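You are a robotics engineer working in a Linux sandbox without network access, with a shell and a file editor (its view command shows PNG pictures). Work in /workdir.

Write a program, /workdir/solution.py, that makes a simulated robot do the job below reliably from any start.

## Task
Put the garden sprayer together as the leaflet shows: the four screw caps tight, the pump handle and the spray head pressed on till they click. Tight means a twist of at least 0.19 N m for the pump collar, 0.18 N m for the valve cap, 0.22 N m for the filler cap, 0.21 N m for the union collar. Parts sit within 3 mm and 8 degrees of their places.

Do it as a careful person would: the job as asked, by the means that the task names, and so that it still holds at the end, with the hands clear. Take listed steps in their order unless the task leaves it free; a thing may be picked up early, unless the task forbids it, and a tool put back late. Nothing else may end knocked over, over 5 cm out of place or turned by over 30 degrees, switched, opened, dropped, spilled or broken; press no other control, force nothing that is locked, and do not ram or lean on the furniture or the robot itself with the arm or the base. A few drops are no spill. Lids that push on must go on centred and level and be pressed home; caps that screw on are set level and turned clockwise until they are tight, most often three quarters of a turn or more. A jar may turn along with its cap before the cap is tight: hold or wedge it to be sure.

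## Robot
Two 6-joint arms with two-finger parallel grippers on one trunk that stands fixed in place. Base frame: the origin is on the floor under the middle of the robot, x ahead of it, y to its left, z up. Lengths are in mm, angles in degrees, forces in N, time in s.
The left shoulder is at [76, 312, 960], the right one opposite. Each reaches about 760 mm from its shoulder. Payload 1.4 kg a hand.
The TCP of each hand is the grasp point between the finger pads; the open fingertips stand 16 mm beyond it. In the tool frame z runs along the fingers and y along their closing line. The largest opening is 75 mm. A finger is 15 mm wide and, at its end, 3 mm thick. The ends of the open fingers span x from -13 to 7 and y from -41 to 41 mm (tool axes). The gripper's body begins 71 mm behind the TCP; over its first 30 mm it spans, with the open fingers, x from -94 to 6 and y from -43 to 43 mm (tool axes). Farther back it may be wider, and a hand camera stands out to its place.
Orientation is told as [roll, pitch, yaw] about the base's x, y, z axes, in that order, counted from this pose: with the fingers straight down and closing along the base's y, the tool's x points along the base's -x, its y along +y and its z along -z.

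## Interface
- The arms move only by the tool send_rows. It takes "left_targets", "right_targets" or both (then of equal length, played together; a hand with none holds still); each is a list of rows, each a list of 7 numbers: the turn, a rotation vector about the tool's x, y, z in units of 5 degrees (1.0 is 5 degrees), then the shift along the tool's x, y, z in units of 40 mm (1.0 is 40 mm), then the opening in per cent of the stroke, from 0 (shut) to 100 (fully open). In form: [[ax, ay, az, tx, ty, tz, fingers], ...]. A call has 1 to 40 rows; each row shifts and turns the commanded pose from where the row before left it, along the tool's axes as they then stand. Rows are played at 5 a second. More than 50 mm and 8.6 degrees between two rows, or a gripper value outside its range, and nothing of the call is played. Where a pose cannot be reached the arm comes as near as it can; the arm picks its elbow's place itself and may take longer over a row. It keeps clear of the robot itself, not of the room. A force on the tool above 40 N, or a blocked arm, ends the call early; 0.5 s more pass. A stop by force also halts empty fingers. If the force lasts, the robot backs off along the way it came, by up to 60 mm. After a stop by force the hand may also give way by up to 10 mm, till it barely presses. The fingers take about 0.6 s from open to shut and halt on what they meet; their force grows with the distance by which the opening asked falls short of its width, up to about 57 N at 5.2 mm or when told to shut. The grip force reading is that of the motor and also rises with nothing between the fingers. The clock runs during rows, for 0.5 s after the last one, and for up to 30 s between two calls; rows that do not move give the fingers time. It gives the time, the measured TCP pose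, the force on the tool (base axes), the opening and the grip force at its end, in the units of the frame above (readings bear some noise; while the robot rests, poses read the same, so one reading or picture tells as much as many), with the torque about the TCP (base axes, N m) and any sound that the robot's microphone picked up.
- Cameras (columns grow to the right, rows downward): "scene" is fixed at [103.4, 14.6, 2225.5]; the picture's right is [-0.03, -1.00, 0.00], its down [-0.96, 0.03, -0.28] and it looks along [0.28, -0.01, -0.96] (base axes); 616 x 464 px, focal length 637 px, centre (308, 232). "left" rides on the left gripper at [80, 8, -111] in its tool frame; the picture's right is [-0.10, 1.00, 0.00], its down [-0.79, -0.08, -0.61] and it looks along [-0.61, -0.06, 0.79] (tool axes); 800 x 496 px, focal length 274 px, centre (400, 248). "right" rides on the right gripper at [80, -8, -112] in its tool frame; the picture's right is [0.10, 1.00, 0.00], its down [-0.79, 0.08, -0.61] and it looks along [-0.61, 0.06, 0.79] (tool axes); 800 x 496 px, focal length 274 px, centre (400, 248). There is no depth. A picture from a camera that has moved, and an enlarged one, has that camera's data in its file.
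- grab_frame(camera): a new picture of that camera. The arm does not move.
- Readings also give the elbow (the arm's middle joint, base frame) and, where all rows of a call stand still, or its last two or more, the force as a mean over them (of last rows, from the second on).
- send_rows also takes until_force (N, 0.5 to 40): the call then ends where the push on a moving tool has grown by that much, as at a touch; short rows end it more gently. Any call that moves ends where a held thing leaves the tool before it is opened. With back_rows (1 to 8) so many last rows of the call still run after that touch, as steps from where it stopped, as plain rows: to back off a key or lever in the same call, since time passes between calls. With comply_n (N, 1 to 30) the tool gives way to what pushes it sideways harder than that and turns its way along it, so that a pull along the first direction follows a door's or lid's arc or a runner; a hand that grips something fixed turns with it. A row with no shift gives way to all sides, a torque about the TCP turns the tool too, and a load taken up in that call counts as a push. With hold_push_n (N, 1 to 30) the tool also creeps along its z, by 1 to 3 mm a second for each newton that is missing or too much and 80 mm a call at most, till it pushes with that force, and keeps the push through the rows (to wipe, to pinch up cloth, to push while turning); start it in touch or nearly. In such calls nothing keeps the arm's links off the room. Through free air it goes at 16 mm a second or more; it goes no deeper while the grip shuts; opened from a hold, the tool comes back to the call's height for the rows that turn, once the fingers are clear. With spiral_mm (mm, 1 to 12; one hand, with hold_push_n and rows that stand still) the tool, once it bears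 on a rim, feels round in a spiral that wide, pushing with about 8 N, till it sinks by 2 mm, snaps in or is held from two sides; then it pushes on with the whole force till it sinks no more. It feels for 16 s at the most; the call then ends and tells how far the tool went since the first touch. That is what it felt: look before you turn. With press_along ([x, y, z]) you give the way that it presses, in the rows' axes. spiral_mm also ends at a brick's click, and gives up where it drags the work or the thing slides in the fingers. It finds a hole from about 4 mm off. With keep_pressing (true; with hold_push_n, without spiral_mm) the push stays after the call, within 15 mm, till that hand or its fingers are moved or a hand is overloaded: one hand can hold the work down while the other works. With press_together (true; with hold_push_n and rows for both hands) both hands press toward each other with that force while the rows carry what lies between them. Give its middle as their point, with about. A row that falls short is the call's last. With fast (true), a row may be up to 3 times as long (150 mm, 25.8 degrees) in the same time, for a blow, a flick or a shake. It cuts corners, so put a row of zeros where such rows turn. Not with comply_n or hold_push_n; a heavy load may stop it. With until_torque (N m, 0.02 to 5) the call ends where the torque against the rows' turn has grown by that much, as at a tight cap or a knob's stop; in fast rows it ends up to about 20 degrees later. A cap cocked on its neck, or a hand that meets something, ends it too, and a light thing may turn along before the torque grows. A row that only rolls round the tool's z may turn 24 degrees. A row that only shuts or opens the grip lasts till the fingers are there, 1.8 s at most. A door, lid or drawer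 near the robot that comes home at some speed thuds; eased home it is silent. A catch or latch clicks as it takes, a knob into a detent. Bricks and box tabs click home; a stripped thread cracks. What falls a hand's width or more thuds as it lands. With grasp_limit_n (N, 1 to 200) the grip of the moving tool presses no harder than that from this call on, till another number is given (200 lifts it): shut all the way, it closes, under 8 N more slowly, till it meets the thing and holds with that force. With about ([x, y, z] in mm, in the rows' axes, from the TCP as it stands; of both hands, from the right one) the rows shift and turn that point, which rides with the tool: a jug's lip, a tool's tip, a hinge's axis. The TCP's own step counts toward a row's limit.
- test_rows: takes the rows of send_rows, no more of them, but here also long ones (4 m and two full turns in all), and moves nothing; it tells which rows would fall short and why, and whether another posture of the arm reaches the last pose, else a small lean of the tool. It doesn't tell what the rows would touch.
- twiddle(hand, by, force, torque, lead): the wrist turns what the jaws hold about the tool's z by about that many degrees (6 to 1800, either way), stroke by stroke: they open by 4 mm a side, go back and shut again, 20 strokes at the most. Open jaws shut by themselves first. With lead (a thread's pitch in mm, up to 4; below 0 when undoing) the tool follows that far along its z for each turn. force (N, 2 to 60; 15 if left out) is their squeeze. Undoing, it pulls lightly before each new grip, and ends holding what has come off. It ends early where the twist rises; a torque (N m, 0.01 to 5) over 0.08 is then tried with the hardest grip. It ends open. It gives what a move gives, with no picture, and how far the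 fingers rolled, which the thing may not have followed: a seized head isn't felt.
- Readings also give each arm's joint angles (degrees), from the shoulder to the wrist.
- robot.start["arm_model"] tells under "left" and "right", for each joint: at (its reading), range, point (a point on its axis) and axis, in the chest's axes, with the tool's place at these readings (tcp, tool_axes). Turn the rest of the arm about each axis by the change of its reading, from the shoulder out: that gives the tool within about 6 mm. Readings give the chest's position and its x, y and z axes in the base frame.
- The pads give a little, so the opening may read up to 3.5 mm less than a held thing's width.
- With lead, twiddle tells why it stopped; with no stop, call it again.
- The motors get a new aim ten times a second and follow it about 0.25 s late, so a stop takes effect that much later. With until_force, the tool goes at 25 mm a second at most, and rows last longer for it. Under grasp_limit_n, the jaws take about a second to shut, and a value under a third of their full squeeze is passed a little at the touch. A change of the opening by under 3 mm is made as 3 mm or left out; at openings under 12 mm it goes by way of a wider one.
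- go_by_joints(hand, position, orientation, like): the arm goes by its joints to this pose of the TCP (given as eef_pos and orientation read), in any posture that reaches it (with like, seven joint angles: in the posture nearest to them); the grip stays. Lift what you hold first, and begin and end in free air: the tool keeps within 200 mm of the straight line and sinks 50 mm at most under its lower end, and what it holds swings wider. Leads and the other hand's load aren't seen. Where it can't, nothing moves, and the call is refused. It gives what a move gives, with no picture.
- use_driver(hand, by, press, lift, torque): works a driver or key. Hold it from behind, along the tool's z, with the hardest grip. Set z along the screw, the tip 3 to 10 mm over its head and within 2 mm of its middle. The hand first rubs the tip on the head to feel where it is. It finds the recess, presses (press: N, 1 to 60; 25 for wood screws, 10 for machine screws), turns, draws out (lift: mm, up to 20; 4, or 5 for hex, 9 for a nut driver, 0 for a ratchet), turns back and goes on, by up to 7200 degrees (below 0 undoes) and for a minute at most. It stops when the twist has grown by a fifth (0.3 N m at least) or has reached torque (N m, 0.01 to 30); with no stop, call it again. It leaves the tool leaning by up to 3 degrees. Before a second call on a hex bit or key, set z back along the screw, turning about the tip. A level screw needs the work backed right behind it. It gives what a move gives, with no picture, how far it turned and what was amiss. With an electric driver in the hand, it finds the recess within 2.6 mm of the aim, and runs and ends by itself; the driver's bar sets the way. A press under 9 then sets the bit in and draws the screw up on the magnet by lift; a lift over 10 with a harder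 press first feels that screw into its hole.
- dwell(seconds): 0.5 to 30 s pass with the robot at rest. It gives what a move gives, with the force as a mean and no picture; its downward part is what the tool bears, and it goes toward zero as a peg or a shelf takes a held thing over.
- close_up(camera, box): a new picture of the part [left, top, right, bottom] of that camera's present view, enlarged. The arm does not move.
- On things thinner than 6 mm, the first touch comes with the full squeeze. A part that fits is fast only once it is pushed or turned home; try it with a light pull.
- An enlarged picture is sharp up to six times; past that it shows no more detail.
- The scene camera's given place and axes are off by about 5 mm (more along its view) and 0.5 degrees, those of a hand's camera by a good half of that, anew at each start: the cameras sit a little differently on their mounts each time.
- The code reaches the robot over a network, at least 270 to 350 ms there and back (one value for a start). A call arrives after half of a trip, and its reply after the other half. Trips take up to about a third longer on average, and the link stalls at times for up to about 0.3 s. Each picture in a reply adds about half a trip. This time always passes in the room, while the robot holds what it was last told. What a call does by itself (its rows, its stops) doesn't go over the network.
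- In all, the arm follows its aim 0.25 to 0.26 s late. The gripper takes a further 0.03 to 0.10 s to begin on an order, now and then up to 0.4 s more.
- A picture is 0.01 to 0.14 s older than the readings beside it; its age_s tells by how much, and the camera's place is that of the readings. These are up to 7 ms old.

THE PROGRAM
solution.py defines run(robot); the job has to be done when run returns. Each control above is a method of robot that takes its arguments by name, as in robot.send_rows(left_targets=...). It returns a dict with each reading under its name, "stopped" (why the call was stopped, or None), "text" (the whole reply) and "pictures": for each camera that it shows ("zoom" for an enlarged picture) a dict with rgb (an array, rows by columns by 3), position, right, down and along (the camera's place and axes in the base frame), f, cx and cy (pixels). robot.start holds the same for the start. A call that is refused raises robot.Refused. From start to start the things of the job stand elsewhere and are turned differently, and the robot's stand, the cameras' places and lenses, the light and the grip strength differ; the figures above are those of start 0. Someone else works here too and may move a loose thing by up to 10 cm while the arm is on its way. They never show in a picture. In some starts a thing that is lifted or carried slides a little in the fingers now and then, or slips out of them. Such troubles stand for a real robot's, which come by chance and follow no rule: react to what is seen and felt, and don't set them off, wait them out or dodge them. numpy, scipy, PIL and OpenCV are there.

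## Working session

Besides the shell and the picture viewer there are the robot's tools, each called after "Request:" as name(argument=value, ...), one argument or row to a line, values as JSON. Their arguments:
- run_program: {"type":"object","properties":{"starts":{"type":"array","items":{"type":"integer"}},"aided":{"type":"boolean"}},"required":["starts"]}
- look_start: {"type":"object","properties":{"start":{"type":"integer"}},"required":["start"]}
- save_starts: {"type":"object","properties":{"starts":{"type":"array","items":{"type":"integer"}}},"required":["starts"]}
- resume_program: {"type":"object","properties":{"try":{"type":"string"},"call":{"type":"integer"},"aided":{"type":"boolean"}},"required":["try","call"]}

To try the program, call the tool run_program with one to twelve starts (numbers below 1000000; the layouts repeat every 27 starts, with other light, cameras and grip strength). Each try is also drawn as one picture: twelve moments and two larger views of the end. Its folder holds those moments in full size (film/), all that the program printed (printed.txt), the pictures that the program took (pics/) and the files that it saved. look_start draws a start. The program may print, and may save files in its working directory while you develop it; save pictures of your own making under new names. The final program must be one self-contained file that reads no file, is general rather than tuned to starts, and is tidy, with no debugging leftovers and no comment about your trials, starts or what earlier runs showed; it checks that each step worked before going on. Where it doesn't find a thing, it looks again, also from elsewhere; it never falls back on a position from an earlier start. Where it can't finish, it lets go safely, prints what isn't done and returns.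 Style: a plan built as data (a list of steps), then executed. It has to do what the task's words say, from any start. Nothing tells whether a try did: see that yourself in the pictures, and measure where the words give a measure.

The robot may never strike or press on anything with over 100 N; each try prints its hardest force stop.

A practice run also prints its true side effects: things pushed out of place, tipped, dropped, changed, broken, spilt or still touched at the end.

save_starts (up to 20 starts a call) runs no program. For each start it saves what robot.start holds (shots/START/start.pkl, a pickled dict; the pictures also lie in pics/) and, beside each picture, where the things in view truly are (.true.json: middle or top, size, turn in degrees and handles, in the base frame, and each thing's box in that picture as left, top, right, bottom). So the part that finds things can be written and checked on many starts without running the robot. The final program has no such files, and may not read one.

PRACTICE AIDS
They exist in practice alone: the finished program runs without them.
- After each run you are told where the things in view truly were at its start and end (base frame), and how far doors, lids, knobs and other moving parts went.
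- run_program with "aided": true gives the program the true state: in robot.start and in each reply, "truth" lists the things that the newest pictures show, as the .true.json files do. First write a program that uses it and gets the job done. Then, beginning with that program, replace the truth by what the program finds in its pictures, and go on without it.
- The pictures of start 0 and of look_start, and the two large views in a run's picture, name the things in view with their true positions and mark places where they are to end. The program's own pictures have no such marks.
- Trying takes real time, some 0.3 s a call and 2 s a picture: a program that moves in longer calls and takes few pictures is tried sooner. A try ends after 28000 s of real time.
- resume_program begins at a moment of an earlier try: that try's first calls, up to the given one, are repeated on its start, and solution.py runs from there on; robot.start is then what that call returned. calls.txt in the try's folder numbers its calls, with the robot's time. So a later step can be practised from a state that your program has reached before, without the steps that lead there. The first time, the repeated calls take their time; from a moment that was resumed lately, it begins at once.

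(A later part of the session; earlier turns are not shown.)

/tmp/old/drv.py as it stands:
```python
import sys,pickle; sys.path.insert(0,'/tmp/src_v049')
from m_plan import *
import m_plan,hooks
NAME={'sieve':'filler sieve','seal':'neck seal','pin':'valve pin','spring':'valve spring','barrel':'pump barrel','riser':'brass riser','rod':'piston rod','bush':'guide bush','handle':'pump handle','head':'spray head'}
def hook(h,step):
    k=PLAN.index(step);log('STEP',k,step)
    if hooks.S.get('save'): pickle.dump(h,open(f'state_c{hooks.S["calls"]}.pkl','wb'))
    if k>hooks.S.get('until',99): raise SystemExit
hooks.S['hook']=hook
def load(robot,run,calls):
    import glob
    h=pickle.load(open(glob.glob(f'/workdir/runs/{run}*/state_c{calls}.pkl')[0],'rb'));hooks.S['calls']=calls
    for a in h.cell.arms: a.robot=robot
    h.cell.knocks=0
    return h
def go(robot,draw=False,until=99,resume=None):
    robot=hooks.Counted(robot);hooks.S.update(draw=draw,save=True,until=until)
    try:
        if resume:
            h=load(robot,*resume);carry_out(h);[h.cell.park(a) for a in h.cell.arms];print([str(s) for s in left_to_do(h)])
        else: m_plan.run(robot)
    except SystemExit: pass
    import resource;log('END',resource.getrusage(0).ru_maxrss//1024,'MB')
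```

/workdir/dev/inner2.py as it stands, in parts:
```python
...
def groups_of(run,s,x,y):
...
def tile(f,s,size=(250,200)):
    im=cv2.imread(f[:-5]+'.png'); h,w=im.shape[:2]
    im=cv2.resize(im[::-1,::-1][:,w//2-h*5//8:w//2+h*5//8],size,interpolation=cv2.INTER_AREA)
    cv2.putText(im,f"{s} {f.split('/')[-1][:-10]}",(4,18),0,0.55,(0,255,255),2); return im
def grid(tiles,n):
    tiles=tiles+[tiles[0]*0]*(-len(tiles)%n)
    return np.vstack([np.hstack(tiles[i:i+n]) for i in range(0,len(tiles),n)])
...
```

Request:
run_program(
  starts=[236,237,238,239,240,241,242,243,244,245],
  aided=false,
)

```text
start 236: the program ran to its end; ended at 2452 s after 1089 calls; force stops 0; side effects: none; picture: runs/061_start236/film.png
truly, at the start (base frame, mm): neck seal middle [586.0, 243.0, 765.0], turned -52.0 degrees; pump barrel middle [657.0, 202.0, 808.0], turned -107.0 degrees; piston rod middle [560.0, 112.0, 832.0], turned -90.0 degrees; guide bush middle [496.0, 71.0, 770.0], turned 112.0 degrees; valve pin middle [435.0, 97.0, 786.0], turned 87.0 degrees; valve spring middle [300.0, 169.0, 772.0], turned 50.0 degrees; filler sieve middle [388.0, -123.0, 783.0], turned -39.0 degrees; brass riser middle [360.0, -301.0, 793.0], turned -108.0 degrees; pump collar middle [484.0, 222.0, 783.0], turned 151.0 degrees; pump handle middle [370.0, 205.0, 777.0], turned 75.0 degrees; valve cap middle [304.0, 89.0, 775.0], turned -78.0 degrees; filler cap middle [305.0, -190.0, 774.0], turned 153.0 degrees; union collar middle [464.0, -257.0, 778.0], turned 21.0 degrees; spray head middle [480.0, -369.0, 773.0], turned 1.0 degrees; green tube middle [381.0, -684.0, 754.0]; green plug middle [487.0, -654.0, 756.0], turned -90.0 degrees
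truly, at the end (base frame, mm): piston rod middle [500.0, -83.0, 854.0], turned -110.0 degrees; guide bush middle [500.0, -83.0, 873.0], turned 97.0 degrees; valve pin middle [542.0, -7.0, 864.0], turned 85.0 degrees; brass riser middle [501.0, -160.0, 889.0], turned -92.0 degrees; pump collar middle [500.0, -84.0, 865.0], turned 124.0 degrees; pump handle middle [499.0, -83.0, 923.0], turned 53.0 degrees; valve cap middle [542.0, -8.0, 857.0], turned -75.0 degrees; filler cap middle [470.0, -8.0, 854.0], turned 158.0 degrees; union collar middle [500.0, -160.0, 860.0], turned 18.0 degrees; spray head middle [500.0, -185.0, 923.0], turned -92.0 degrees; red tea towel middle [621.0, 524.0, 782.0], its own corners [[574.0, 654.0, 751.0], [604.0, 495.0, 751.0], [669.0, 471.0, 757.0], [638.0, 590.0, 815.0]], 14% lying open; green plug middle [487.0, -654.0, 756.0], turned -90.0 degrees; sprayer tank middle [500.0, -84.0, 809.0], turned -90.0 degrees; green tube middle [381.0, -684.0, 754.0]; garden sprayer board middle [545.0, -83.0, 773.0], turned -90.0 degrees; green plug middle [487.0, -714.0, 756.0], turned -90.0 degrees
fit the sieve: the sieve isn't where it was
The sprayer is put together.

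start 237: the program ran to its end; ended at 2409 s after 1130 calls; force stops 0; side effects: none; picture: runs/061_start237/film.png
truly, at the start (base frame, mm): neck seal middle [346.0, 149.0, 768.0], turned -86.0 degrees; pump barrel middle [642.0, 236.0, 770.0], turned 178.0 degrees; piston rod middle [610.0, 62.0, 832.0], turned -90.0 degrees; guide bush middle [443.0, 182.0, 770.0], turned -44.0 degrees; valve pin middle [534.0, -5.0, 786.0], turned 11.0 degrees; valve spring middle [403.0, 51.0, 772.0], turned -24.0 degrees; filler sieve middle [384.0, -153.0, 783.0], turned 169.0 degrees; dip tube middle [610.0, -323.0, 811.0], turned -90.0 degrees; brass riser middle [440.0, -395.0, 793.0], turned 152.0 degrees; pump collar middle [506.0, 89.0, 783.0], turned -121.0 degrees; pump handle middle [353.0, -80.0, 777.0], turned -163.0 degrees; valve cap middle [346.0, 38.0, 775.0], turned 43.0 degrees; filler cap middle [375.0, -224.0, 774.0], turned 127.0 degrees; union collar middle [446.0, -121.0, 778.0], turned 114.0 degrees; spray head middle [536.0, -465.0, 767.0], turned 147.0 degrees; green tube middle [432.0, -734.0, 754.0]
truly, at the end (base frame, mm): piston rod middle [552.0, -132.0, 854.0], turned -110.0 degrees; guide bush middle [552.0, -132.0, 873.0], turned -58.0 degrees; valve pin middle [593.0, -56.0, 864.0], turned 24.0 degrees; brass riser middle [551.0, -209.0, 889.0], turned 176.0 degrees; pump collar middle [551.0, -133.0, 865.0], turned 156.0 degrees; pump handle middle [552.0, -132.0, 923.0], turned 179.0 degrees; valve cap middle [593.0, -57.0, 857.0], turned 8.0 degrees; filler cap middle [521.0, -57.0, 854.0], turned 134.0 degrees; union collar middle [551.0, -209.0, 860.0], turned 101.0 degrees; spray head middle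 [550.0, -235.0, 923.0], turned -91.0 degrees; sprayer tank middle [551.0, -133.0, 809.0], turned -90.0 degrees; red tea towel middle [671.0, 474.0, 782.0], its own corners [[624.0, 604.0, 751.0], [653.0, 445.0, 751.0], [719.0, 421.0, 757.0], [688.0, 540.0, 815.0]], 14% lying open; garden sprayer board middle [595.0, -133.0, 773.0], turned -90.0 degrees; green tube middle [432.0, -734.0, 754.0]; green plug middle [538.0, -704.0, 756.0], turned -90.0 degrees
fit the barrel: the barrel has slipped out of the fingers
The sprayer is put together.

start 238: the program ran to its end; ended at 2374 s after 1088 calls; force stops 0; side effects: none; picture: runs/061_start238/film.png
truly, at the start (base frame, mm): neck seal middle [379.0, 147.0, 768.0], turned 159.0 degrees; pump barrel middle [709.0, 133.0, 808.0], turned -55.0 degrees; piston rod middle [610.0, 62.0, 832.0], turned -90.0 degrees; guide bush middle [557.0, 22.0, 770.0], turned 134.0 degrees; valve pin middle [479.0, 71.0, 786.0], turned 23.0 degrees; valve spring middle [327.0, 113.0, 760.0], turned -89.0 degrees; filler sieve middle [372.0, -401.0, 783.0], turned 146.0 degrees; dip tube middle [610.0, -323.0, 811.0], turned -90.0 degrees; brass riser middle [559.0, -287.0, 793.0], turned -33.0 degrees; pump collar middle [368.0, -94.0, 783.0], turned 67.0 degrees; pump handle middle [440.0, 132.0, 777.0], turned -90.0 degrees; valve cap middle [380.0, 36.0, 775.0], turned 33.0 degrees; filler cap middle [360.0, -214.0, 774.0], turned -144.0 degrees; union collar middle [451.0, -322.0, 778.0], turned -25.0 degrees; spray head middle [478.0, -387.0, 773.0], turned 16.0 degrees; sprayer tank middle [550.0, -133.0, 809.0], turned -90.0 degrees
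truly, at the end (base frame, mm): piston rod middle [550.0, -132.0, 854.0], turned -100.0 degrees; guide bush middle [550.0, -132.0, 873.0], turned 163.0 degrees; valve pin middle [593.0, -57.0, 864.0], turned 13.0 degrees; brass riser middle [552.0, -208.0, 889.0], turned -26.0 degrees; pump collar middle [551.0, -133.0, 865.0], turned -19.0 degrees; pump handle middle [550.0, -132.0, 923.0], turned -95.0 degrees; valve cap middle [593.0, -57.0, 857.0], turned 0.0 degrees; filler cap middle [521.0, -57.0, 854.0], turned -140.0 degrees; union collar middle [551.0, -209.0, 860.0], turned -26.0 degrees; spray head middle [552.0, -234.0, 923.0], turned -89.0 degrees; sprayer tank middle [551.0, -133.0, 809.0], turned -90.0 degrees; red tea towel middle [671.0, 474.0, 782.0], its own corners [[624.0, 604.0, 751.0], [653.0, 445.0, 751.0], [719.0, 421.0, 757.0], [688.0, 540.0, 815.0]], 14% lying open; garden sprayer board middle [595.0, -133.0, 773.0], turned -90.0 degrees; green tube middle [432.0, -734.0, 754.0]; green plug middle [538.0, -704.0, 756.0], turned -90.0 degrees
fit the sieve: the sieve has slipped out of the fingers
fit the handle: the handle isn't where it was
The sprayer is put together.

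start 239: the program ran to its end; ended at 2190 s after 1005 calls; force stops 0; side effects: none; picture: runs/061_start239/film.png
truly, at the start (base frame, mm): neck seal middle [289.0, 202.0, 768.0], turned -76.0 degrees; pump barrel middle [608.0, 298.0, 808.0], turned 22.0 degrees; piston rod middle [560.0, 212.0, 832.0], turned -90.0 degrees; guide bush middle [531.0, 158.0, 770.0], turned 175.0 degrees; valve pin middle [390.0, 248.0, 786.0], turned 153.0 degrees; valve spring middle [278.0, 97.0, 760.0], turned -167.0 degrees; filler sieve middle [306.0, -103.0, 783.0], turned 4.0 degrees; dip tube middle [560.0, -173.0, 811.0], turned -90.0 degrees; brass riser middle [555.0, -360.0, 758.0], turned 153.0 degrees; pump collar middle [477.0, 321.0, 783.0], turned -19.0 degrees; pump handle middle [341.0, 280.0, 777.0], turned 99.0 degrees; valve cap middle [386.0, 58.0, 775.0], turned -115.0 degrees; filler cap middle [424.0, -297.0, 774.0], turned -19.0 degrees; union collar middle [401.0, -238.0, 778.0], turned -177.0 degrees; spray head middle [613.0, -324.0, 767.0], turned -23.0 degrees; sprayer tank middle [500.0, 17.0, 809.0], turned -90.0 degrees
truly, at the end (base frame, mm): piston rod middle [500.0, 18.0, 854.0], turned -109.0 degrees; guide bush middle [500.0, 18.0, 873.0], turned -145.0 degrees; valve pin middle [542.0, 93.0, 864.0], turned 142.0 degrees; brass riser middle [500.0, -59.0, 889.0], turned 6.0 degrees; pump collar middle [500.0, 17.0, 865.0], turned -54.0 degrees; pump handle middle [500.0, 18.0, 923.0], turned 86.0 degrees; valve cap middle [543.0, 93.0, 857.0], turned -116.0 degrees; filler cap middle [471.0, 93.0, 854.0], turned 18.0 degrees; union collar middle [500.0, -59.0, 860.0], turned -174.0 degrees; spray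 head middle [499.0, -85.0, 923.0], turned -92.0 degrees; green tube middle [381.0, -584.0, 754.0]; green plug middle [488.0, -554.0, 756.0], turned -90.0 degrees; green plug middle [488.0, -614.0, 756.0], turned -90.0 degrees; red plug middle [488.0, -680.0, 756.0], turned -90.0 degrees; red tube middle [382.0, -710.0, 754.0]; red tea towel middle [621.0, 624.0, 782.0], its own corners [[574.0, 754.0, 751.0], [603.0, 595.0, 751.0], [669.0, 571.0, 757.0], [638.0, 690.0, 815.0]], 14% lying open
The sprayer is put together.

start 240: the program ran to its end; ended at 2167 s after 1012 calls; force stops 0; side effects: none; picture: runs/061_start240/film.png
truly, at the start (base frame, mm): neck seal middle [512.0, 164.0, 768.0], turned -63.0 degrees; pump barrel middle [656.0, 295.0, 808.0], turned 113.0 degrees; piston rod middle [610.0, 212.0, 832.0], turned -90.0 degrees; guide bush middle [359.0, 73.0, 770.0], turned -149.0 degrees; valve pin middle [525.0, 380.0, 755.0], turned 30.0 degrees; valve spring middle [358.0, 130.0, 772.0], turned -19.0 degrees; filler sieve middle [547.0, -194.0, 783.0], turned 173.0 degrees; dip tube middle [610.0, -173.0, 811.0], turned -90.0 degrees; brass riser middle [459.0, -178.0, 793.0], turned 120.0 degrees; pump collar middle [493.0, 261.0, 783.0], turned 61.0 degrees; pump handle middle [382.0, 268.0, 777.0], turned -70.0 degrees; valve cap middle [347.0, 175.0, 775.0], turned 168.0 degrees; filler cap middle [402.0, -5.0, 774.0], turned -142.0 degrees; union collar middle [499.0, -128.0, 778.0], turned 86.0 degrees; spray head middle [550.0, -304.0, 767.0], turned 58.0 degrees; green tube middle [431.0, -584.0, 754.0]
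truly, at the end (base frame, mm): piston rod middle [552.0, 18.0, 854.0], turned -115.0 degrees; guide bush middle [552.0, 18.0, 873.0], turned -145.0 degrees; valve pin middle [594.0, 93.0, 864.0], turned 150.0 degrees; brass riser middle [551.0, -59.0, 889.0], turned 127.0 degrees; pump collar middle [551.0, 17.0, 865.0], turned 34.0 degrees; pump handle middle [552.0, 18.0, 923.0], turned -96.0 degrees; valve cap middle [593.0, 93.0, 857.0], turned 152.0 degrees; filler cap middle [521.0, 93.0, 854.0], turned -143.0 degrees; union collar middle [551.0, -59.0, 860.0], turned 83.0 degrees; spray head middle [551.0, -85.0, 923.0], turned -91.0 degrees; green tube middle [431.0, -584.0, 754.0]; green plug middle [538.0, -554.0, 756.0], turned -90.0 degrees; green plug middle [538.0, -614.0, 756.0], turned -90.0 degrees; red tube middle [432.0, -710.0, 754.0]; red plug middle [538.0, -680.0, 756.0], turned -90.0 degrees; red tea towel middle [671.0, 624.0, 782.0], its own corners [[624.0, 754.0, 751.0], [653.0, 595.0, 751.0], [719.0, 571.0, 757.0], [688.0, 690.0, 815.0]], 14% lying open
The sprayer is put together.

start 241: the program ran to its end; ended at 2462 s after 1078 calls; force stops 0; side effects: none; picture: runs/061_start241/film.png
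truly, at the start (base frame, mm): neck seal middle [408.0, -62.0, 768.0], turned -143.0 degrees; pump barrel middle [686.0, 133.0, 808.0], turned 2.0 degrees; piston rod middle [610.0, 62.0, 832.0], turned -90.0 degrees; guide bush middle [543.0, 83.0, 770.0], turned -93.0 degrees; valve pin middle [572.0, 171.0, 786.0], turned 25.0 degrees; valve spring middle [354.0, -12.0, 772.0], turned 93.0 degrees; filler sieve middle [459.0, -275.0, 783.0], turned 54.0 degrees; dip tube middle [610.0, -323.0, 811.0], turned -90.0 degrees; brass riser middle [342.0, -231.0, 793.0], turned 78.0 degrees; pump collar middle [371.0, 158.0, 783.0], turned -80.0 degrees; pump handle middle [517.0, 169.0, 777.0], turned -156.0 degrees; valve cap middle [454.0, 122.0, 775.0], turned 105.0 degrees; filler cap middle [369.0, -166.0, 774.0], turned -46.0 degrees; union collar middle [441.0, -408.0, 778.0], turned -72.0 degrees; spray head middle [534.0, -421.0, 773.0], turned -68.0 degrees; sprayer tank middle [550.0, -133.0, 809.0], turned -90.0 degrees
truly, at the end (base frame, mm): piston rod middle [550.0, -134.0, 854.0], turned -110.0 degrees; guide bush middle [551.0, -134.0, 873.0], turned -103.0 degrees; valve pin middle [593.0, -58.0, 864.0], turned 24.0 degrees; brass riser middle [551.0, -209.0, 889.0], turned 64.0 degrees; pump collar middle [551.0, -133.0, 865.0], turned -90.0 degrees; pump handle middle [550.0, -134.0, 923.0], turned -173.0 degrees; valve cap middle [593.0, -57.0, 857.0], turned 75.0 degrees; filler cap middle [521.0, -57.0, 854.0], turned -58.0 degrees; union collar middle [551.0, -209.0, 860.0], turned -64.0 degrees; spray head middle [551.0, -235.0, 923.0], turned -90.0 degrees; sprayer tank middle [551.0, -133.0, 809.0], turned -90.0 degrees; red tea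 towel middle [671.0, 474.0, 782.0], its own corners [[624.0, 604.0, 751.0], [654.0, 445.0, 751.0], [719.0, 421.0, 757.0], [688.0, 540.0, 815.0]], 14% lying open; garden sprayer board middle [595.0, -133.0, 773.0], turned -90.0 degrees; green tube middle [431.0, -734.0, 754.0]; green plug middle [537.0, -704.0, 756.0], turned -90.0 degrees
fit the seal: the seal has slipped out of the fingers
fit the seal: the seal has slipped out of the fingers
fit the seal: the seal has slipped out of the fingers
fit the seal: the seal has slipped out of the fingers
The sprayer is put together.

start 242: the program ran to its end; ended at 2117 s after 928 calls; force stops 0; side effects: none; picture: runs/061_start242/film.png
truly, at the start (base frame, mm): neck seal middle [415.0, 197.0, 768.0], turned -90.0 degrees; pump barrel middle [626.0, 318.0, 808.0], turned 133.0 degrees; piston rod middle [560.0, 212.0, 832.0], turned -90.0 degrees; guide bush middle [511.0, 220.0, 770.0], turned 178.0 degrees; valve pin middle [304.0, 183.0, 786.0], turned -10.0 degrees; valve spring middle [293.0, 257.0, 772.0], turned -79.0 degrees; filler sieve middle [391.0, 1.0, 783.0], turned 36.0 degrees; dip tube middle [560.0, -173.0, 811.0], turned -90.0 degrees; brass riser middle [407.0, -177.0, 793.0], turned 149.0 degrees; pump collar middle [458.0, 300.0, 783.0], turned -104.0 degrees; pump handle middle [362.0, 280.0, 777.0], turned -74.0 degrees; valve cap middle [319.0, 370.0, 765.0], turned 7.0 degrees; filler cap middle [334.0, -213.0, 774.0], turned -15.0 degrees; union collar middle [496.0, -132.0, 778.0], turned -41.0 degrees; spray head middle [485.0, -236.0, 773.0], turned 127.0 degrees; sprayer tank middle [500.0, 17.0, 809.0], turned -90.0 degrees
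truly, at the end (base frame, mm): piston rod middle [501.0, 17.0, 854.0], turned -110.0 degrees; guide bush middle [501.0, 17.0, 873.0], turned 166.0 degrees; valve pin middle [543.0, 92.0, 864.0], turned 21.0 degrees; brass riser middle [501.0, -59.0, 889.0], turned 158.0 degrees; pump collar middle [501.0, 17.0, 865.0], turned -138.0 degrees; pump handle middle [501.0, 17.0, 923.0], turned -103.0 degrees; valve cap middle [543.0, 93.0, 857.0], turned -62.0 degrees; filler cap middle [471.0, 93.0, 854.0], turned -19.0 degrees; union collar middle [501.0, -59.0, 860.0], turned -66.0 degrees; spray head middle [500.0, -84.0, 923.0], turned -91.0 degrees; green tube middle [381.0, -584.0, 754.0]; green plug middle [488.0, -554.0, 756.0], turned -90.0 degrees; green plug middle [488.0, -614.0, 756.0], turned -90.0 degrees; red plug middle [488.0, -680.0, 756.0], turned -90.0 degrees; red tube middle [382.0, -710.0, 754.0]; red tea towel middle [621.0, 624.0, 782.0], its own corners [[574.0, 754.0, 751.0], [603.0, 595.0, 751.0], [669.0, 571.0, 757.0], [638.0, 690.0, 815.0]], 14% lying open
The sprayer is put together.

start 243: the program ran to its end; ended at 2193 s after 1016 calls; force stops 0; side effects: none; picture: runs/061_start243/film.png
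truly, at the start (base frame, mm): neck seal middle [575.0, 109.0, 768.0], turned 79.0 degrees; pump barrel middle [739.0, 223.0, 808.0], turned 123.0 degrees; piston rod middle [660.0, 162.0, 832.0], turned -90.0 degrees; guide bush middle [502.0, 232.0, 770.0], turned 33.0 degrees; valve pin middle [418.0, 203.0, 786.0], turned 91.0 degrees; valve spring middle [450.0, 159.0, 772.0], turned 0.0 degrees; filler sieve middle [485.0, -95.0, 783.0], turned -20.0 degrees; dip tube middle [660.0, -223.0, 811.0], turned -90.0 degrees; brass riser middle [482.0, -204.0, 793.0], turned 161.0 degrees; pump collar middle [588.0, 219.0, 783.0], turned 137.0 degrees; pump handle middle [416.0, 310.0, 768.0], turned -24.0 degrees; valve cap middle [497.0, 161.0, 775.0], turned 3.0 degrees; filler cap middle [390.0, -270.0, 774.0], turned 97.0 degrees; union collar middle [396.0, -9.0, 778.0], turned 110.0 degrees; spray head middle [574.0, -357.0, 768.0], turned 132.0 degrees; green tube middle [481.0, -634.0, 754.0]
truly, at the end (base frame, mm): piston rod middle [602.0, -32.0, 854.0], turned -112.0 degrees; guide bush middle [602.0, -33.0, 873.0], turned 12.0 degrees; valve pin middle [643.0, 43.0, 864.0], turned 80.0 degrees; brass riser middle [601.0, -109.0, 889.0], turned 161.0 degrees; pump collar middle [601.0, -33.0, 865.0], turned 117.0 degrees; pump handle middle [602.0, -32.0, 923.0], turned -161.0 degrees; valve cap middle [643.0, 43.0, 857.0], turned -13.0 degrees; filler cap middle [571.0, 43.0, 854.0], turned 108.0 degrees; union collar middle [601.0, -109.0, 860.0], turned 75.0 degrees; spray head middle [600.0, -135.0, 923.0], turned -91.0 degrees; green tube middle [481.0, -634.0, 754.0]; green plug middle [588.0, -604.0, 756.0], turned -90.0 degrees; green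 plug middle [588.0, -664.0, 756.0], turned -90.0 degrees; red tea towel middle [721.0, 574.0, 782.0], its own corners [[674.0, 704.0, 751.0], [703.0, 545.0, 751.0], [769.0, 522.0, 757.0], [738.0, 640.0, 815.0]], 14% lying open
The sprayer is put together.

start 244: the program ran to its end; ended at 2273 s after 1054 calls; force stops 0; side effects: none; picture: runs/061_start244/film.png
truly, at the start (base frame, mm): neck seal middle [385.0, 146.0, 768.0], turned -55.0 degrees; pump barrel middle [391.0, 236.0, 808.0], turned -132.0 degrees; piston rod middle [560.0, 112.0, 832.0], turned -90.0 degrees; guide bush middle [302.0, 177.0, 770.0], turned -165.0 degrees; valve pin middle [396.0, 27.0, 786.0], turned 38.0 degrees; filler sieve middle [505.0, -301.0, 783.0], turned -11.0 degrees; dip tube middle [560.0, -273.0, 811.0], turned -90.0 degrees; brass riser middle [642.0, -378.0, 793.0], turned -169.0 degrees; pump collar middle [475.0, 182.0, 783.0], turned -90.0 degrees; pump handle middle [628.0, 178.0, 777.0], turned -149.0 degrees; valve cap middle [301.0, 27.0, 775.0], turned -166.0 degrees; filler cap middle [291.0, -227.0, 774.0], turned 26.0 degrees; union collar middle [287.0, -156.0, 778.0], turned -159.0 degrees; spray head middle [404.0, -268.0, 773.0], turned 92.0 degrees; sprayer tank middle [500.0, -83.0, 809.0], turned -90.0 degrees; garden sprayer board middle [545.0, -83.0, 773.0], turned -90.0 degrees
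truly, at the end (base frame, mm): piston rod middle [501.0, -81.0, 854.0], turned -113.0 degrees; guide bush middle [501.0, -82.0, 873.0], turned 164.0 degrees; valve pin middle [543.0, -7.0, 864.0], turned 51.0 degrees; brass riser middle [500.0, -158.0, 889.0], turned -163.0 degrees; pump collar middle [500.0, -82.0, 865.0], turned -110.0 degrees; pump handle middle [501.0, -81.0, 923.0], turned -167.0 degrees; valve cap middle [542.0, -7.0, 857.0], turned -154.0 degrees; filler cap middle [470.0, -6.0, 854.0], turned -10.0 degrees; union collar middle [500.0, -158.0, 860.0], turned 137.0 degrees; spray head middle [499.0, -183.0, 923.0], turned -91.0 degrees; red tea towel middle [621.0, 524.0, 782.0], its own corners [[574.0, 654.0, 751.0], [604.0, 495.0, 751.0], [669.0, 471.0, 757.0], [638.0, 590.0, 815.0]], 14% lying open; green plug middle [487.0, -654.0, 756.0], turned -90.0 degrees; green tube middle [381.0, -684.0, 754.0]; sprayer tank middle [500.0, -82.0, 809.0], turned -90.0 degrees; green plug middle [487.0, -714.0, 756.0], turned -90.0 degrees; garden sprayer board middle [545.0, -83.0, 773.0], turned -90.0 degrees
The sprayer is put together.

start 245: the program ran to its end; ended at 2501 s after 1190 calls; force stops 0; side effects: none; picture: runs/061_start245/film.png
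truly, at the start (base frame, mm): neck seal middle [390.0, 118.0, 768.0], turned -114.0 degrees; pump barrel middle [722.0, 182.0, 808.0], turned -117.0 degrees; piston rod middle [660.0, 62.0, 832.0], turned -90.0 degrees; guide bush middle [519.0, 36.0, 770.0], turned 161.0 degrees; valve pin middle [448.0, 127.0, 786.0], turned -22.0 degrees; valve spring middle [408.0, 25.0, 772.0], turned 131.0 degrees; filler sieve middle [409.0, -188.0, 783.0], turned 19.0 degrees; dip tube middle [660.0, -323.0, 811.0], turned -90.0 degrees; brass riser middle [480.0, -118.0, 793.0], turned -87.0 degrees; pump collar middle [575.0, 132.0, 783.0], turned -90.0 degrees; pump handle middle [477.0, 184.0, 777.0], turned 94.0 degrees; valve cap middle [464.0, 35.0, 775.0], turned 100.0 degrees; filler cap middle [467.0, -249.0, 774.0], turned 2.0 degrees; union collar middle [497.0, -348.0, 778.0], turned 42.0 degrees; spray head middle [396.0, -311.0, 773.0], turned 68.0 degrees; sprayer tank middle [600.0, -133.0, 809.0], turned -90.0 degrees
truly, at the end (base frame, mm): piston rod middle [599.0, -132.0, 854.0], turned -105.0 degrees; guide bush middle [600.0, -133.0, 873.0], turned 154.0 degrees; valve pin middle [642.0, -57.0, 864.0], turned -33.0 degrees; brass riser middle [600.0, -209.0, 889.0], turned -92.0 degrees; pump collar middle [600.0, -133.0, 865.0], turned -104.0 degrees; pump handle middle [599.0, -132.0, 923.0], turned 77.0 degrees; valve cap middle [642.0, -57.0, 857.0], turned 64.0 degrees; filler cap middle [570.0, -57.0, 854.0], turned 10.0 degrees; union collar middle [600.0, -209.0, 860.0], turned 40.0 degrees; spray head middle [601.0, -234.0, 923.0], turned -90.0 degrees; sprayer tank middle [600.0, -133.0, 809.0], turned -90.0 degrees; red tea towel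 middle [721.0, 474.0, 782.0], its own corners [[674.0, 604.0, 751.0], [704.0, 445.0, 751.0], [769.0, 421.0, 757.0], [738.0, 540.0, 815.0]], 14% lying open; green tube middle [481.0, -734.0, 754.0]; garden sprayer board middle [645.0, -133.0, 773.0], turned -90.0 degrees; green plug middle [587.0, -704.0, 756.0], turned -90.0 degrees
The sprayer is put together.
```

```bash
cd /workdir && cat > /tmp/m61.py <<'E'
import sys; sys.path.insert(0,'/workdir/dev')
from inner2 import *
tanks={236:(500,-84),237:(551,-133),238:(551,-133),239:(500,17),240:(551,17),241:(551,-133),242:(501,17),243:(601,-33),244:(500,-82),245:(600,-133)}
a,b,c=[],[],[]
for s,(x,y) in tanks.items():
    G=groups_of('061',s,x,y)
    names=[g[0][0] for g in G]
    iu=[i for i,g in enumerate(G) if g[0][0]=='union' and len(g)>1][-2]
    a.append(tile([g for g in G if g[0][0]=='filler'][1][0][1],s))
    c.append(tile([g for g in G if g[0][0]=='valve'][1][-1][1],s))
    b.append(tile(G[iu][0][2],s))
cv2.imwrite('/tmp/inner_e.png',grid(a+c+b,5))
E
python /tmp/m61.py; sed -n '95,260p' runs/061_start241/calls.txt | awk '{printf "%s:%s:%s ",$1,int($2),substr($4,1,2)} END{print ""}' | fold -w 200 | head -12
```

```text
95:246:cl 96:249:se 97:251:se 98:253:se 99:255:dw 100:257:se 101:257:gr 102:259:se 103:262:se 104:262:gr 105:264:go 106:269:se 107:275:se 108:275:gr 109:276:cl 110:280:se 111:281:gr 112:282:cl 113:291
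:se 114:293:se 115:296:se 116:297:gr 117:298:cl 118:301:se 119:303:se 120:304:cl 121:306:se 122:308:se 123:310:se 124:312:se 125:314:dw 126:315:se 127:316:gr 128:318:se 129:320:se 130:321:gr 131:322:g
o 132:327:se 133:332:se 134:332:gr 135:333:cl 136:336:se 137:337:gr 138:338:cl 139:342:go 140:347:se 141:350:se 142:353:se 143:353:gr 144:354:cl 145:357:se 146:358:cl 147:361:se 148:363:se 149:365:se 
150:366:dw 151:369:se 152:369:gr 153:371:se 154:373:se 155:374:gr 156:375:go 157:380:se 158:385:se 159:385:gr 160:386:cl 161:389:se 162:390:gr 163:390:cl 164:399:se 165:401:se 166:405:se 167:405:gr 16
8:406:cl 169:409:se 170:412:se 171:412:cl 172:415:se 173:416:se 174:418:se 175:419:dw 176:421:se 177:422:gr 178:424:se 179:426:se 180:427:gr 181:428:go 182:433:se 183:438:se 184:438:gr 185:439:cl 186:
444:se 187:445:gr 188:445:cl 189:454:se 190:457:se 191:462:se 192:462:gr 193:463:cl 194:466:se 195:467:cl 196:471:se 197:473:se 198:478:se 199:478:gr 200:484:se 201:484:gr 202:485:cl 203:486:cl 204:48
9:se 205:491:se 206:493:se 207:493:cl 208:494:cl 209:496:se 210:497:cl 211:497:cl 212:499:se 213:501:se 214:503:se 215:504:cl 216:504:cl 217:513:se 218:515:se 219:518:se 220:519:gr 221:519:cl 222:523:
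se 223:523:cl 224:525:se 225:528:se 226:530:se 227:537:se 228:538:gr 229:542:se 230:543:gr 231:544:cl 232:544:cl 233:547:se 234:549:se 235:550:cl 236:550:cl 237:553:se 238:553:cl 239:554:cl 240:556:se
 241:557:se 242:560:se 243:560:cl 244:561:cl 245:564:go 246:569:se 247:571:se 248:575:se 249:576:gr 250:576:cl 251:580:se 252:580:cl 253:582:se 254:586:se 255:590:se 256:591:gr 257:598:se 258:599:gr 2
59:599:cl 260:600:cl 
```

View /tmp/inner_e.png

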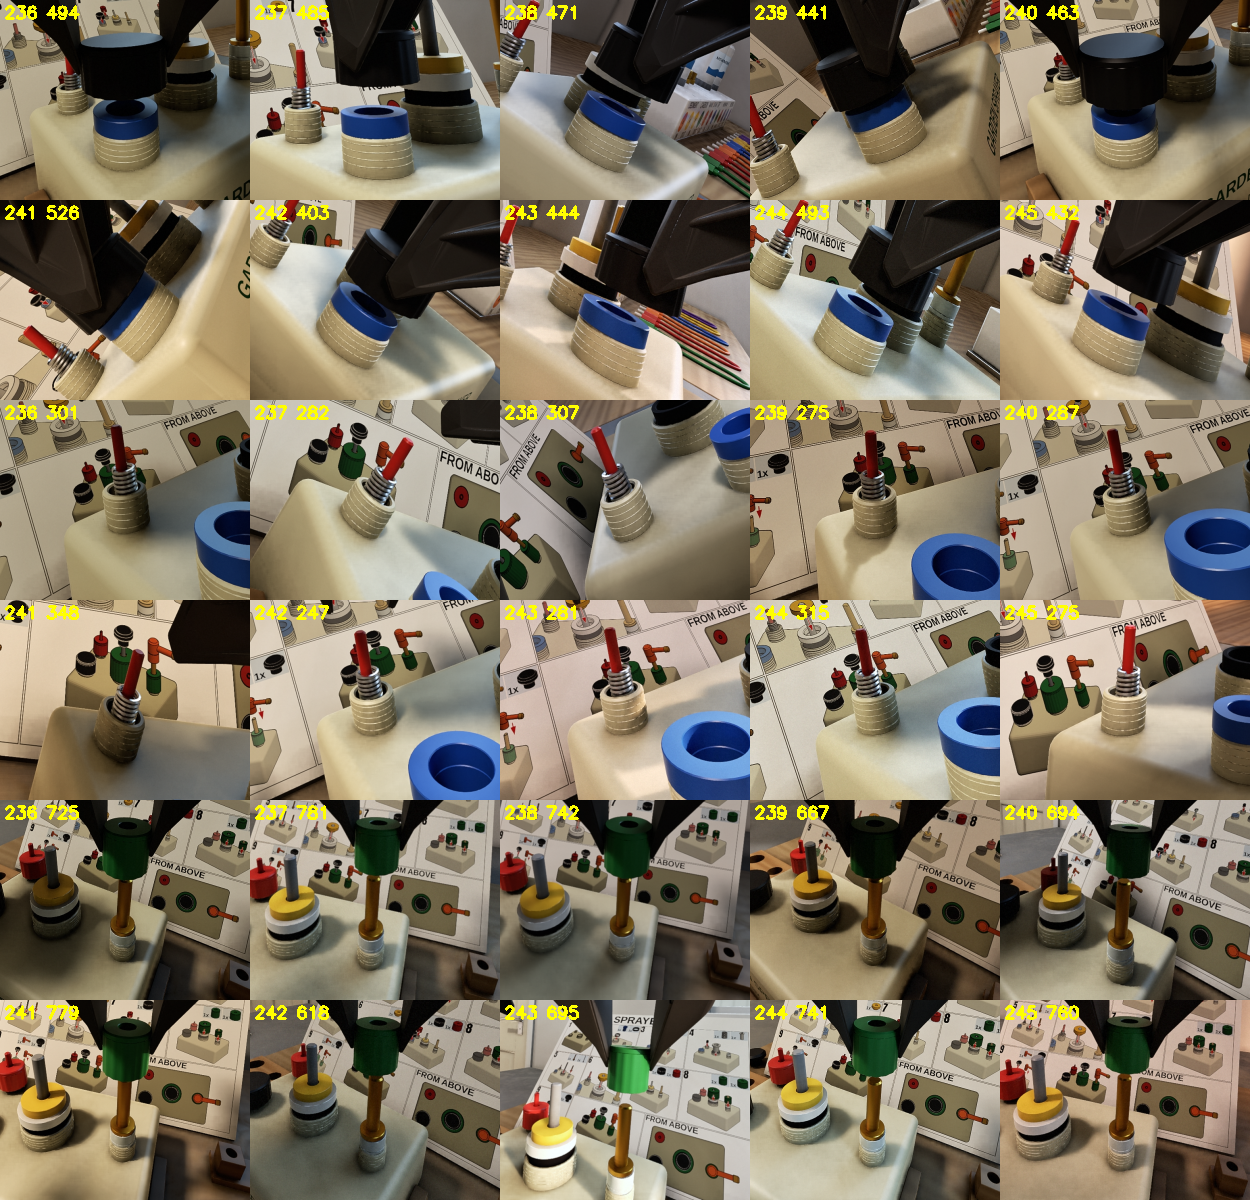

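```bash
cd /workdir && ls runs/061_start241/pics | grep png | sed -n '55,125p' | tr '\n' ' '; python - <<'E'
import sys,glob,cv2,numpy as np
t=[]
for n in (95,109,120,135,146,160,171,185,195,202):
    fs=glob.glob(f'/workdir/runs/061_start241/pics/{n:03d}_zoom.png')
    if not fs: continue
    im=cv2.imread(fs[0])[::-1,::-1]; im=cv2.resize(im[:,100:700],(280,232),interpolation=cv2.INTER_AREA)
    cv2.putText(im,str(n),(4,18),0,0.6,(0,255,255),2); t.append(im)
t+= [t[0]*0]*(-len(t)%5)
cv2.imwrite('/tmp/seal.png',np.vstack([np.hstack(t[i:i+5]) for i in range(0,len(t),5)]))
E
```

```text
1028_zoom.png 102_zoom.png 1031_zoom.png 1032_zoom.png 1036_left.png 1038_right.png 1039_zoom.png 103_zoom.png 1043_zoom.png 1046_zoom.png 1047_zoom.png 1070_zoom.png 1071_zoom.png 1074_left.png 1075_zoom.png 1077_zoom.png 1083_left.png 1085_right.png 1086_zoom.png 1087_zoom.png 1092_zoom.png 1093_zoom.png 1095_zoom.png 1096_zoom.png 1098_zoom.png 1099_zoom.png 1103_zoom.png 1104_zoom.png 1109_left.png 1111_right.png 1112_zoom.png 1115_zoom.png 1118_zoom.png 1119_zoom.png 111_zoom.png 113_zoom.png 1142_zoom.png 1143_zoom.png 117_right.png 118_zoom.png 120_zoom.png 127_left.png 130_right.png 135_left.png 136_zoom.png 138_right.png 139_zoom.png 144_right.png 145_zoom.png 148_zoom.png 156_left.png 159_right.png 164_left.png 165_zoom.png 167_right.png 168_zoom.png 174_right.png 175_zoom.png 177_zoom.png 184_left.png 187_right.png 192_left.png 193_zoom.png 195_right.png 196_zoom.png 201_right.png 202_zoom.png 205_zoom.png 211_left.png 215_right.png 219_left.png 
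```

View /tmp/seal.png

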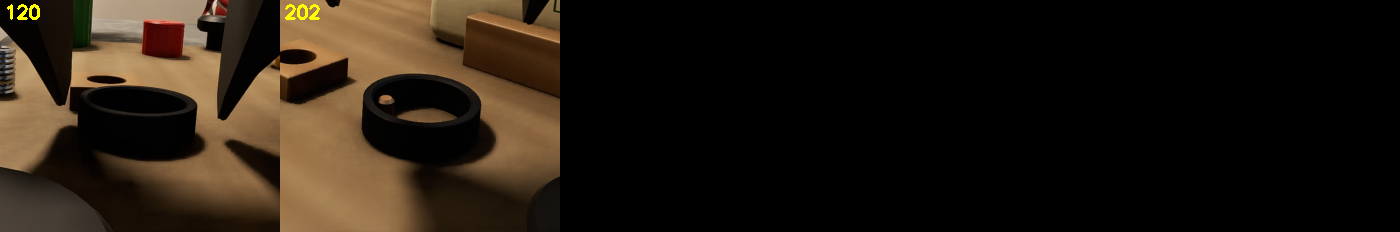

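```bash
cd /workdir && python - <<'E'
import sys,glob,cv2,numpy as np
t=[]
for n in range(116,246):
    fs=glob.glob(f'/workdir/runs/061_start241/pics/{n:03d}_zoom.png')
    if not fs: continue
    im=cv2.imread(fs[0])[::-1,::-1]; im=cv2.resize(im[:,100:700],(220,182),interpolation=cv2.INTER_AREA)
    cv2.putText(im,str(n),(4,18),0,0.6,(0,255,255),2); t.append(im)
t+= [t[0]*0]*(-len(t)%6)
cv2.imwrite('/tmp/seal.png',np.vstack([np.hstack(t[i:i+6]) for i in range(0,len(t),6)]))
E
sed -n '86,100p' runs/061_start241/calls.txt | tr '\n' ';'
```

```text
86 225.1 s send_rows;87 227.6 s send_rows;88 228.1 s close_up;89 228.7 s close_up;90 237.2 s send_rows;91 241.7 s send_rows;92 242.2 s grab_frame;93 242.9 s close_up;94 246.4 s send_rows;95 246.8 s close_up;96 249.9 s send_rows;97 251.5 s send_rows;98 253.3 s send_rows;99 255.2 s dwell;100 257.1 s send_rows;
```

View /tmp/seal.png

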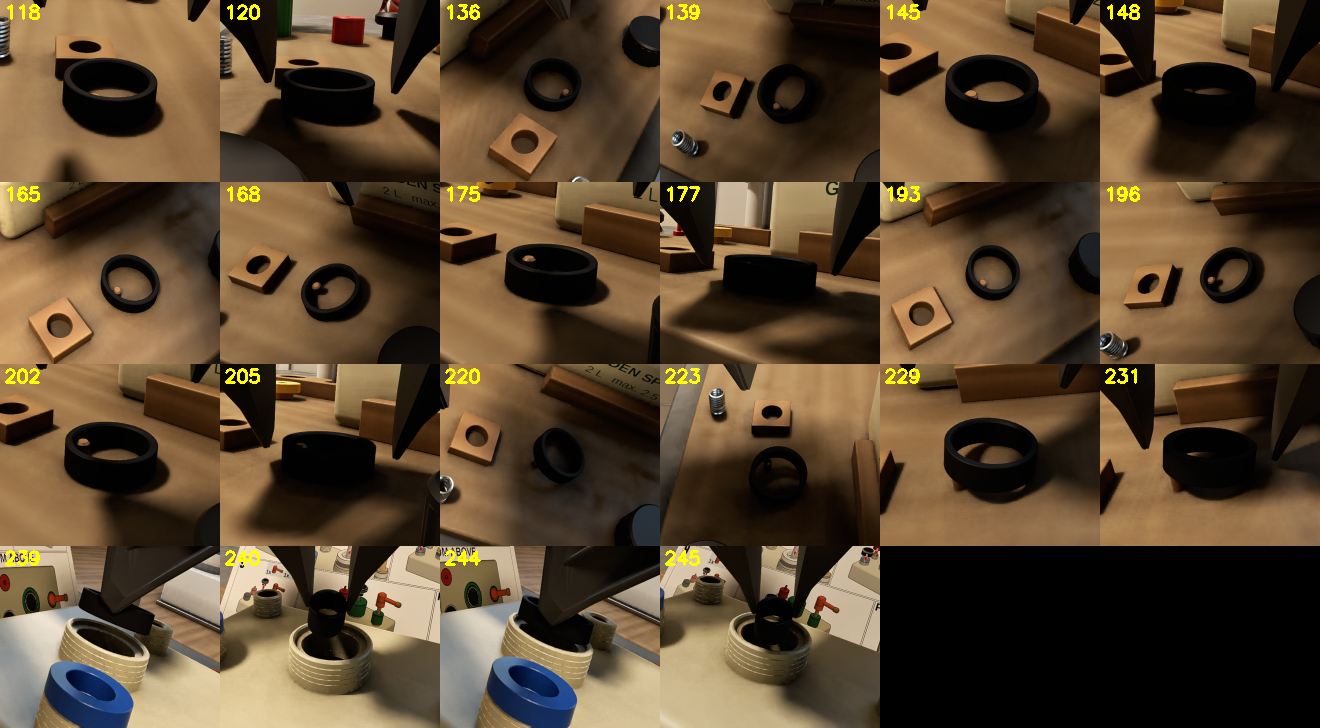

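```bash
cd /workdir && for d in runs/*_start*; do s=${d##*start}; s=${s%%_*}; if [ $((s % 27)) -eq 25 ]; then echo "$d: $(grep -c . $d/calls.txt) calls; $(grep -i 'seal' $d/printed.txt | cut -c1-70 | tr '\n' ';' | cut -c1-260)"; fi; done; echo; grep -l "seal has slipped" runs/0[3-6]*/printed.txt | while read f; do echo "$f $(grep -c 'seal has slipped' $f)"; done; cat dev/solution_drv.py; cat dev/lg.sh; sed -n 1,60p dev/drv.py
```

```text
runs/038_start187: 1157 calls; fit the seal: the seal has slipped out of the fingers;fit the seal: the seal has slipped out of the fingers;fit the seal: the seal has slipped out of the fingers;
runs/040_start187: 371 calls; fit the seal: the seal has slipped out of the fingers;fit the seal: the seal has slipped out of the fingers;fit the seal: the seal has slipped out of the fingers;fit the seal: the seal has slipped out of the fingers;fit the seal: the seal has slipped out of th
runs/043_start187: 168 calls; fit the seal: the seal has slipped out of the fingers;fit the seal: the seal has slipped out of the fingers;['fit the seal', 'fit the pin', 'fit the dip tube', 'fit the spring', ;
runs/044_start187: 135 calls; 
runs/045_start187: 155 calls; 
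runs/046_start187: 205 calls; fit the seal: the seal doesn't come free;
runs/047_start187: 140 calls; 
runs/049_start214: 839 calls; fit the seal: the seal can't be grasped;fit the barrel: the seal isn't in its place;fit the seal: the seal can't be grasped;fit the seal: the seal isn't seen in the hand;
runs/050_start214: 50 calls; 
runs/052_start25: 1162 calls; fit the seal: the seal has slipped out of the fingers;
runs/061_start241: 1078 calls; fit the seal: the seal has slipped out of the fingers;fit the seal: the seal has slipped out of the fingers;fit the seal: the seal has slipped out of the fingers;fit the seal: the seal has slipped out of the fingers;

runs/038_start184/printed.txt 1
runs/038_start187/printed.txt 3
runs/040_start187/printed.txt 9
runs/043_start187/printed.txt 2
runs/052_start1/printed.txt 1
runs/052_start11/printed.txt 1
runs/052_start14/printed.txt 1
runs/052_start18/printed.txt 1
runs/052_start20/printed.txt 1
runs/052_start23/printed.txt 1
runs/052_start25/printed.txt 1
runs/052_start6/printed.txt 1
runs/052_start8/printed.txt 1
runs/061_start241/printed.txt 4
import sys; sys.path.insert(0,'/workdir/dev')
from drv import go
def run(robot): go(robot,draw=True)
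#!/bin/bash
# lg.sh RUN [from-pattern] [width] [exclude]
f=$(ls -d /workdir/runs/$1*/log.txt | head -1)
grep -v "travel.*\(None\|False\)$\|calibrate\|fingers (\|approach\|orient\|gripped${4:+\\|$4}" $f | sed -E 's/([0-9]\.[0-9]{2})[0-9]+/\1/g; s/^\[ *[0-9]+ +[0-9]+ (c[0-9]+)\]/\1/; s/ +/ /g; s/\[ /[/g' | awk '/ pic [0-9]+ *$/{p=$3;next}{print $0 (p?" #" p:"");p=""}' | sed -n "/${2:-.}/,\$p" | cut -c1-${3:-160}
import sys,pickle; sys.path.insert(0,'/workdir/src')
from m_plan import *
import m_plan,hooks
NAME={'sieve':'filler sieve','seal':'neck seal','pin':'valve pin','spring':'valve spring','barrel':'pump barrel','riser':'brass riser','rod':'piston rod','bush':'guide bush','handle':'pump handle','head':'spray head'}
def hook(h,step):
    k=PLAN.index(step);log('STEP',k,step)
    if hooks.S.get('save'): pickle.dump(h,open(f'state_c{hooks.S["calls"]}.pkl','wb'))
    if k>hooks.S.get('until',99): raise SystemExit
hooks.S['hook']=hook
def load(robot,run,calls):
    import glob
    h=pickle.load(open(glob.glob(f'/workdir/runs/{run}*/state_c{calls}.pkl')[0],'rb'));hooks.S['calls']=calls
    for a in h.cell.arms: a.robot=robot
    h.cell.knocks=0
    if not hasattr(h.finder.ground,'shades'): h.finder.ground.shades={}
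    if not hasattr(h.cell,'mast'): h.cell.mast=make_mast(-h.cell.arms[0].calibration.stand()[:3,3])
    for s in PLAN:
        if isinstance(s,Insert): h.cell.parts[s.part].catch_height=s.gates[0][0]
    return h
def go(robot,draw=False,until=99,resume=None):
    robot=hooks.Counted(robot);hooks.S.update(draw=draw,save=True,until=until)
    try:
        if resume:
            h=load(robot,*resume);carry_out(h);[h.cell.park(a) for a in h.cell.arms];print([str(s) for s in left_to_do(h)])
        else: m_plan.run(robot)
    except SystemExit: pass
    import resource;log('END',resource.getrusage(0).ru_maxrss//1024,'MB')
```

```bash
cd /workdir && for r in 043_start187 044_start187 045_start187 046_start187 047_start187; do echo "== $r"; grep -v -E "travel|calibrate|orient|approach| pic |fingers \(" runs/$r/log.txt 2>/dev/null | sed -E 's/([0-9]\.[0-9]{2})[0-9]+/\1/g; s/^\[ *[0-9]+ +[0-9]+ (c[0-9]+)\]/\1/; s/ +/ /g' | grep -i -E "grip|plan|slip|TROUBLE|halt|stop|open" | head -7 | cut -c1-190; done; sed -n 1,40p src/hooks.py | cut -c1-200; grep -n "#D" src/k_skill.py | sed -n 1,8p | cut -c1-220
```

```text
== 043_start187
c115 gripped first 35.1 [-0.41 -5.1 21.09] [-1.1 -0.1 1.8]
c118 gripped first 40.0 [ 1.06 -4.27 19.99] [-0.4 -1.3 1.1]
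c121 gripped first 40.0 [ 1.1 -4.24 18.43] [-0.8 -0.9 0.9]
c124 gripped 40.0 of 40.6
c125 TEXT stopped in row 5 (right hand): the held thing left the tool; the commanded pose is now the measured one
c126 TROUBLE fit the seal : the seal has slipped out of the fingers
c153 gripped first 39.7 [ 0.01 -3.66 23.06] [-0.3 -1.7 2. ]
== 044_start187
== 045_start187
== 046_start187
c115 gripped 33.6 of 40.6
c117 TEXT stopped in row 4 (right hand): the held thing left the tool; the commanded pose is now the measured one
c120 TROUBLE fit the seal : the seal doesn't come free
c146 gripped 33.6 of 40.6
c177 gripped 4.9 of 6
== 047_start187
c113 gripped 34.8 of 40.6
"""Development only: logging and overlays."""
import time, numpy as np, cv2, os
np.set_printoptions(precision=2, suppress=True, linewidth=220, legacy='1.25')
S=dict(t0=time.time(),n=0,calls=0,f=None,draw=True,data=[],hook=lambda *a:None)
def log(*a):
    if S['f'] is None: S['f']=open('log.txt','a')
    print('[%4.0f %3.0f c%d]'%(time.time()-S['t0'],time.process_time(),S['calls']),*[round(x,2) if isinstance(x,float) else x for x in a],file=S['f'],flush=True)
def draw(fit,tag=''):
    if not S['draw']: return
    ims=[]
    for v in fit.views:
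        im=(255*(v.rgb/255.)**.75).astype('u1')
        for g in fit.groups:
            if g.view is v:
                for p,k,t in zip(g.pixels.astype(int),g.hits,g.telling): im[max(p[1]-1,0):p[1]+1,max(p[0]-1,0):p[0]+1]=(0,255,0) if k else (255,0,255) if t else (0,128,255)
        ims.append(cv2.resize(im,(800,496)))
    ims+=[0*ims[0]]*(len(ims)%2 if len(ims)>1 else 0)
    im=ims[0] if len(ims)==1 else np.vstack([np.hstack(ims[i:i+2]) for i in range(0,len(ims),2)])
    os.makedirs('dbg',exist_ok=True);S['n']+=1
    cv2.imwrite('dbg/%03d.jpg'%S['n'],im[...,::-1],[cv2.IMWRITE_JPEG_QUALITY,88]);log('  pic',S['n'],tag)
class Counted:
    def __init__(s,r): s.r=r;s.start=r.start;s.Refused=r.Refused
    def __getattr__(s,n):
        f=getattr(s.r,n)
        def g(**k):
            S['calls']+=1;r=f(**k);S['last']=r
            t=r.get('truth')
            if t and 'truth' in S: S['truth'].update({x['name']:x for x in t} if isinstance(t,list) else t)
            odd=[l for l in r.get('text','').split('\n') if l and not l.startswith(('left_','right_','time_s','chest','left joints allow','stops so far','right joints allow'))]
            if odd and n not in('close_up','grab_frame'): log('  TEXT',' | '.join(odd)[:400])
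            return r
        return g
    def __getstate__(s): return {}
    def __setstate__(s,d): pass
2:from hooks import S  #D
61:            log("  look", part.name, fit.support(part), part.pose[:3, 3] - before[:3, 3], gap(before, part.pose)[1], "nudge", gap(arm.nudge @ arm.tool, arm.tool))  #D
72:        log("  at grasp", twist_between(part.pose @ hold, arm.tool) * [1, 1, 1, 57, 57, 57])  #D
80:        log("  gripped", arm.opening, "of", width)  #D
94:        log(part.name, arm.side, grasp.label, stop.cost, stop.site.rise, arm.posture(stop.tool))  #D
102:            log("  squashed", arm.opening)  #D
104:            log("  squashed", arm.opening)  #D
203:            log("  sight", fit.support(part), guide and fit.support(guide), "off", part.pose[:3, 3] - part.home[:3, 3] * [1, 1, 0], "guide", guide and (apply(guide.pose, UP * guide.height) - guide.home[:3, 3])[:2], "
```

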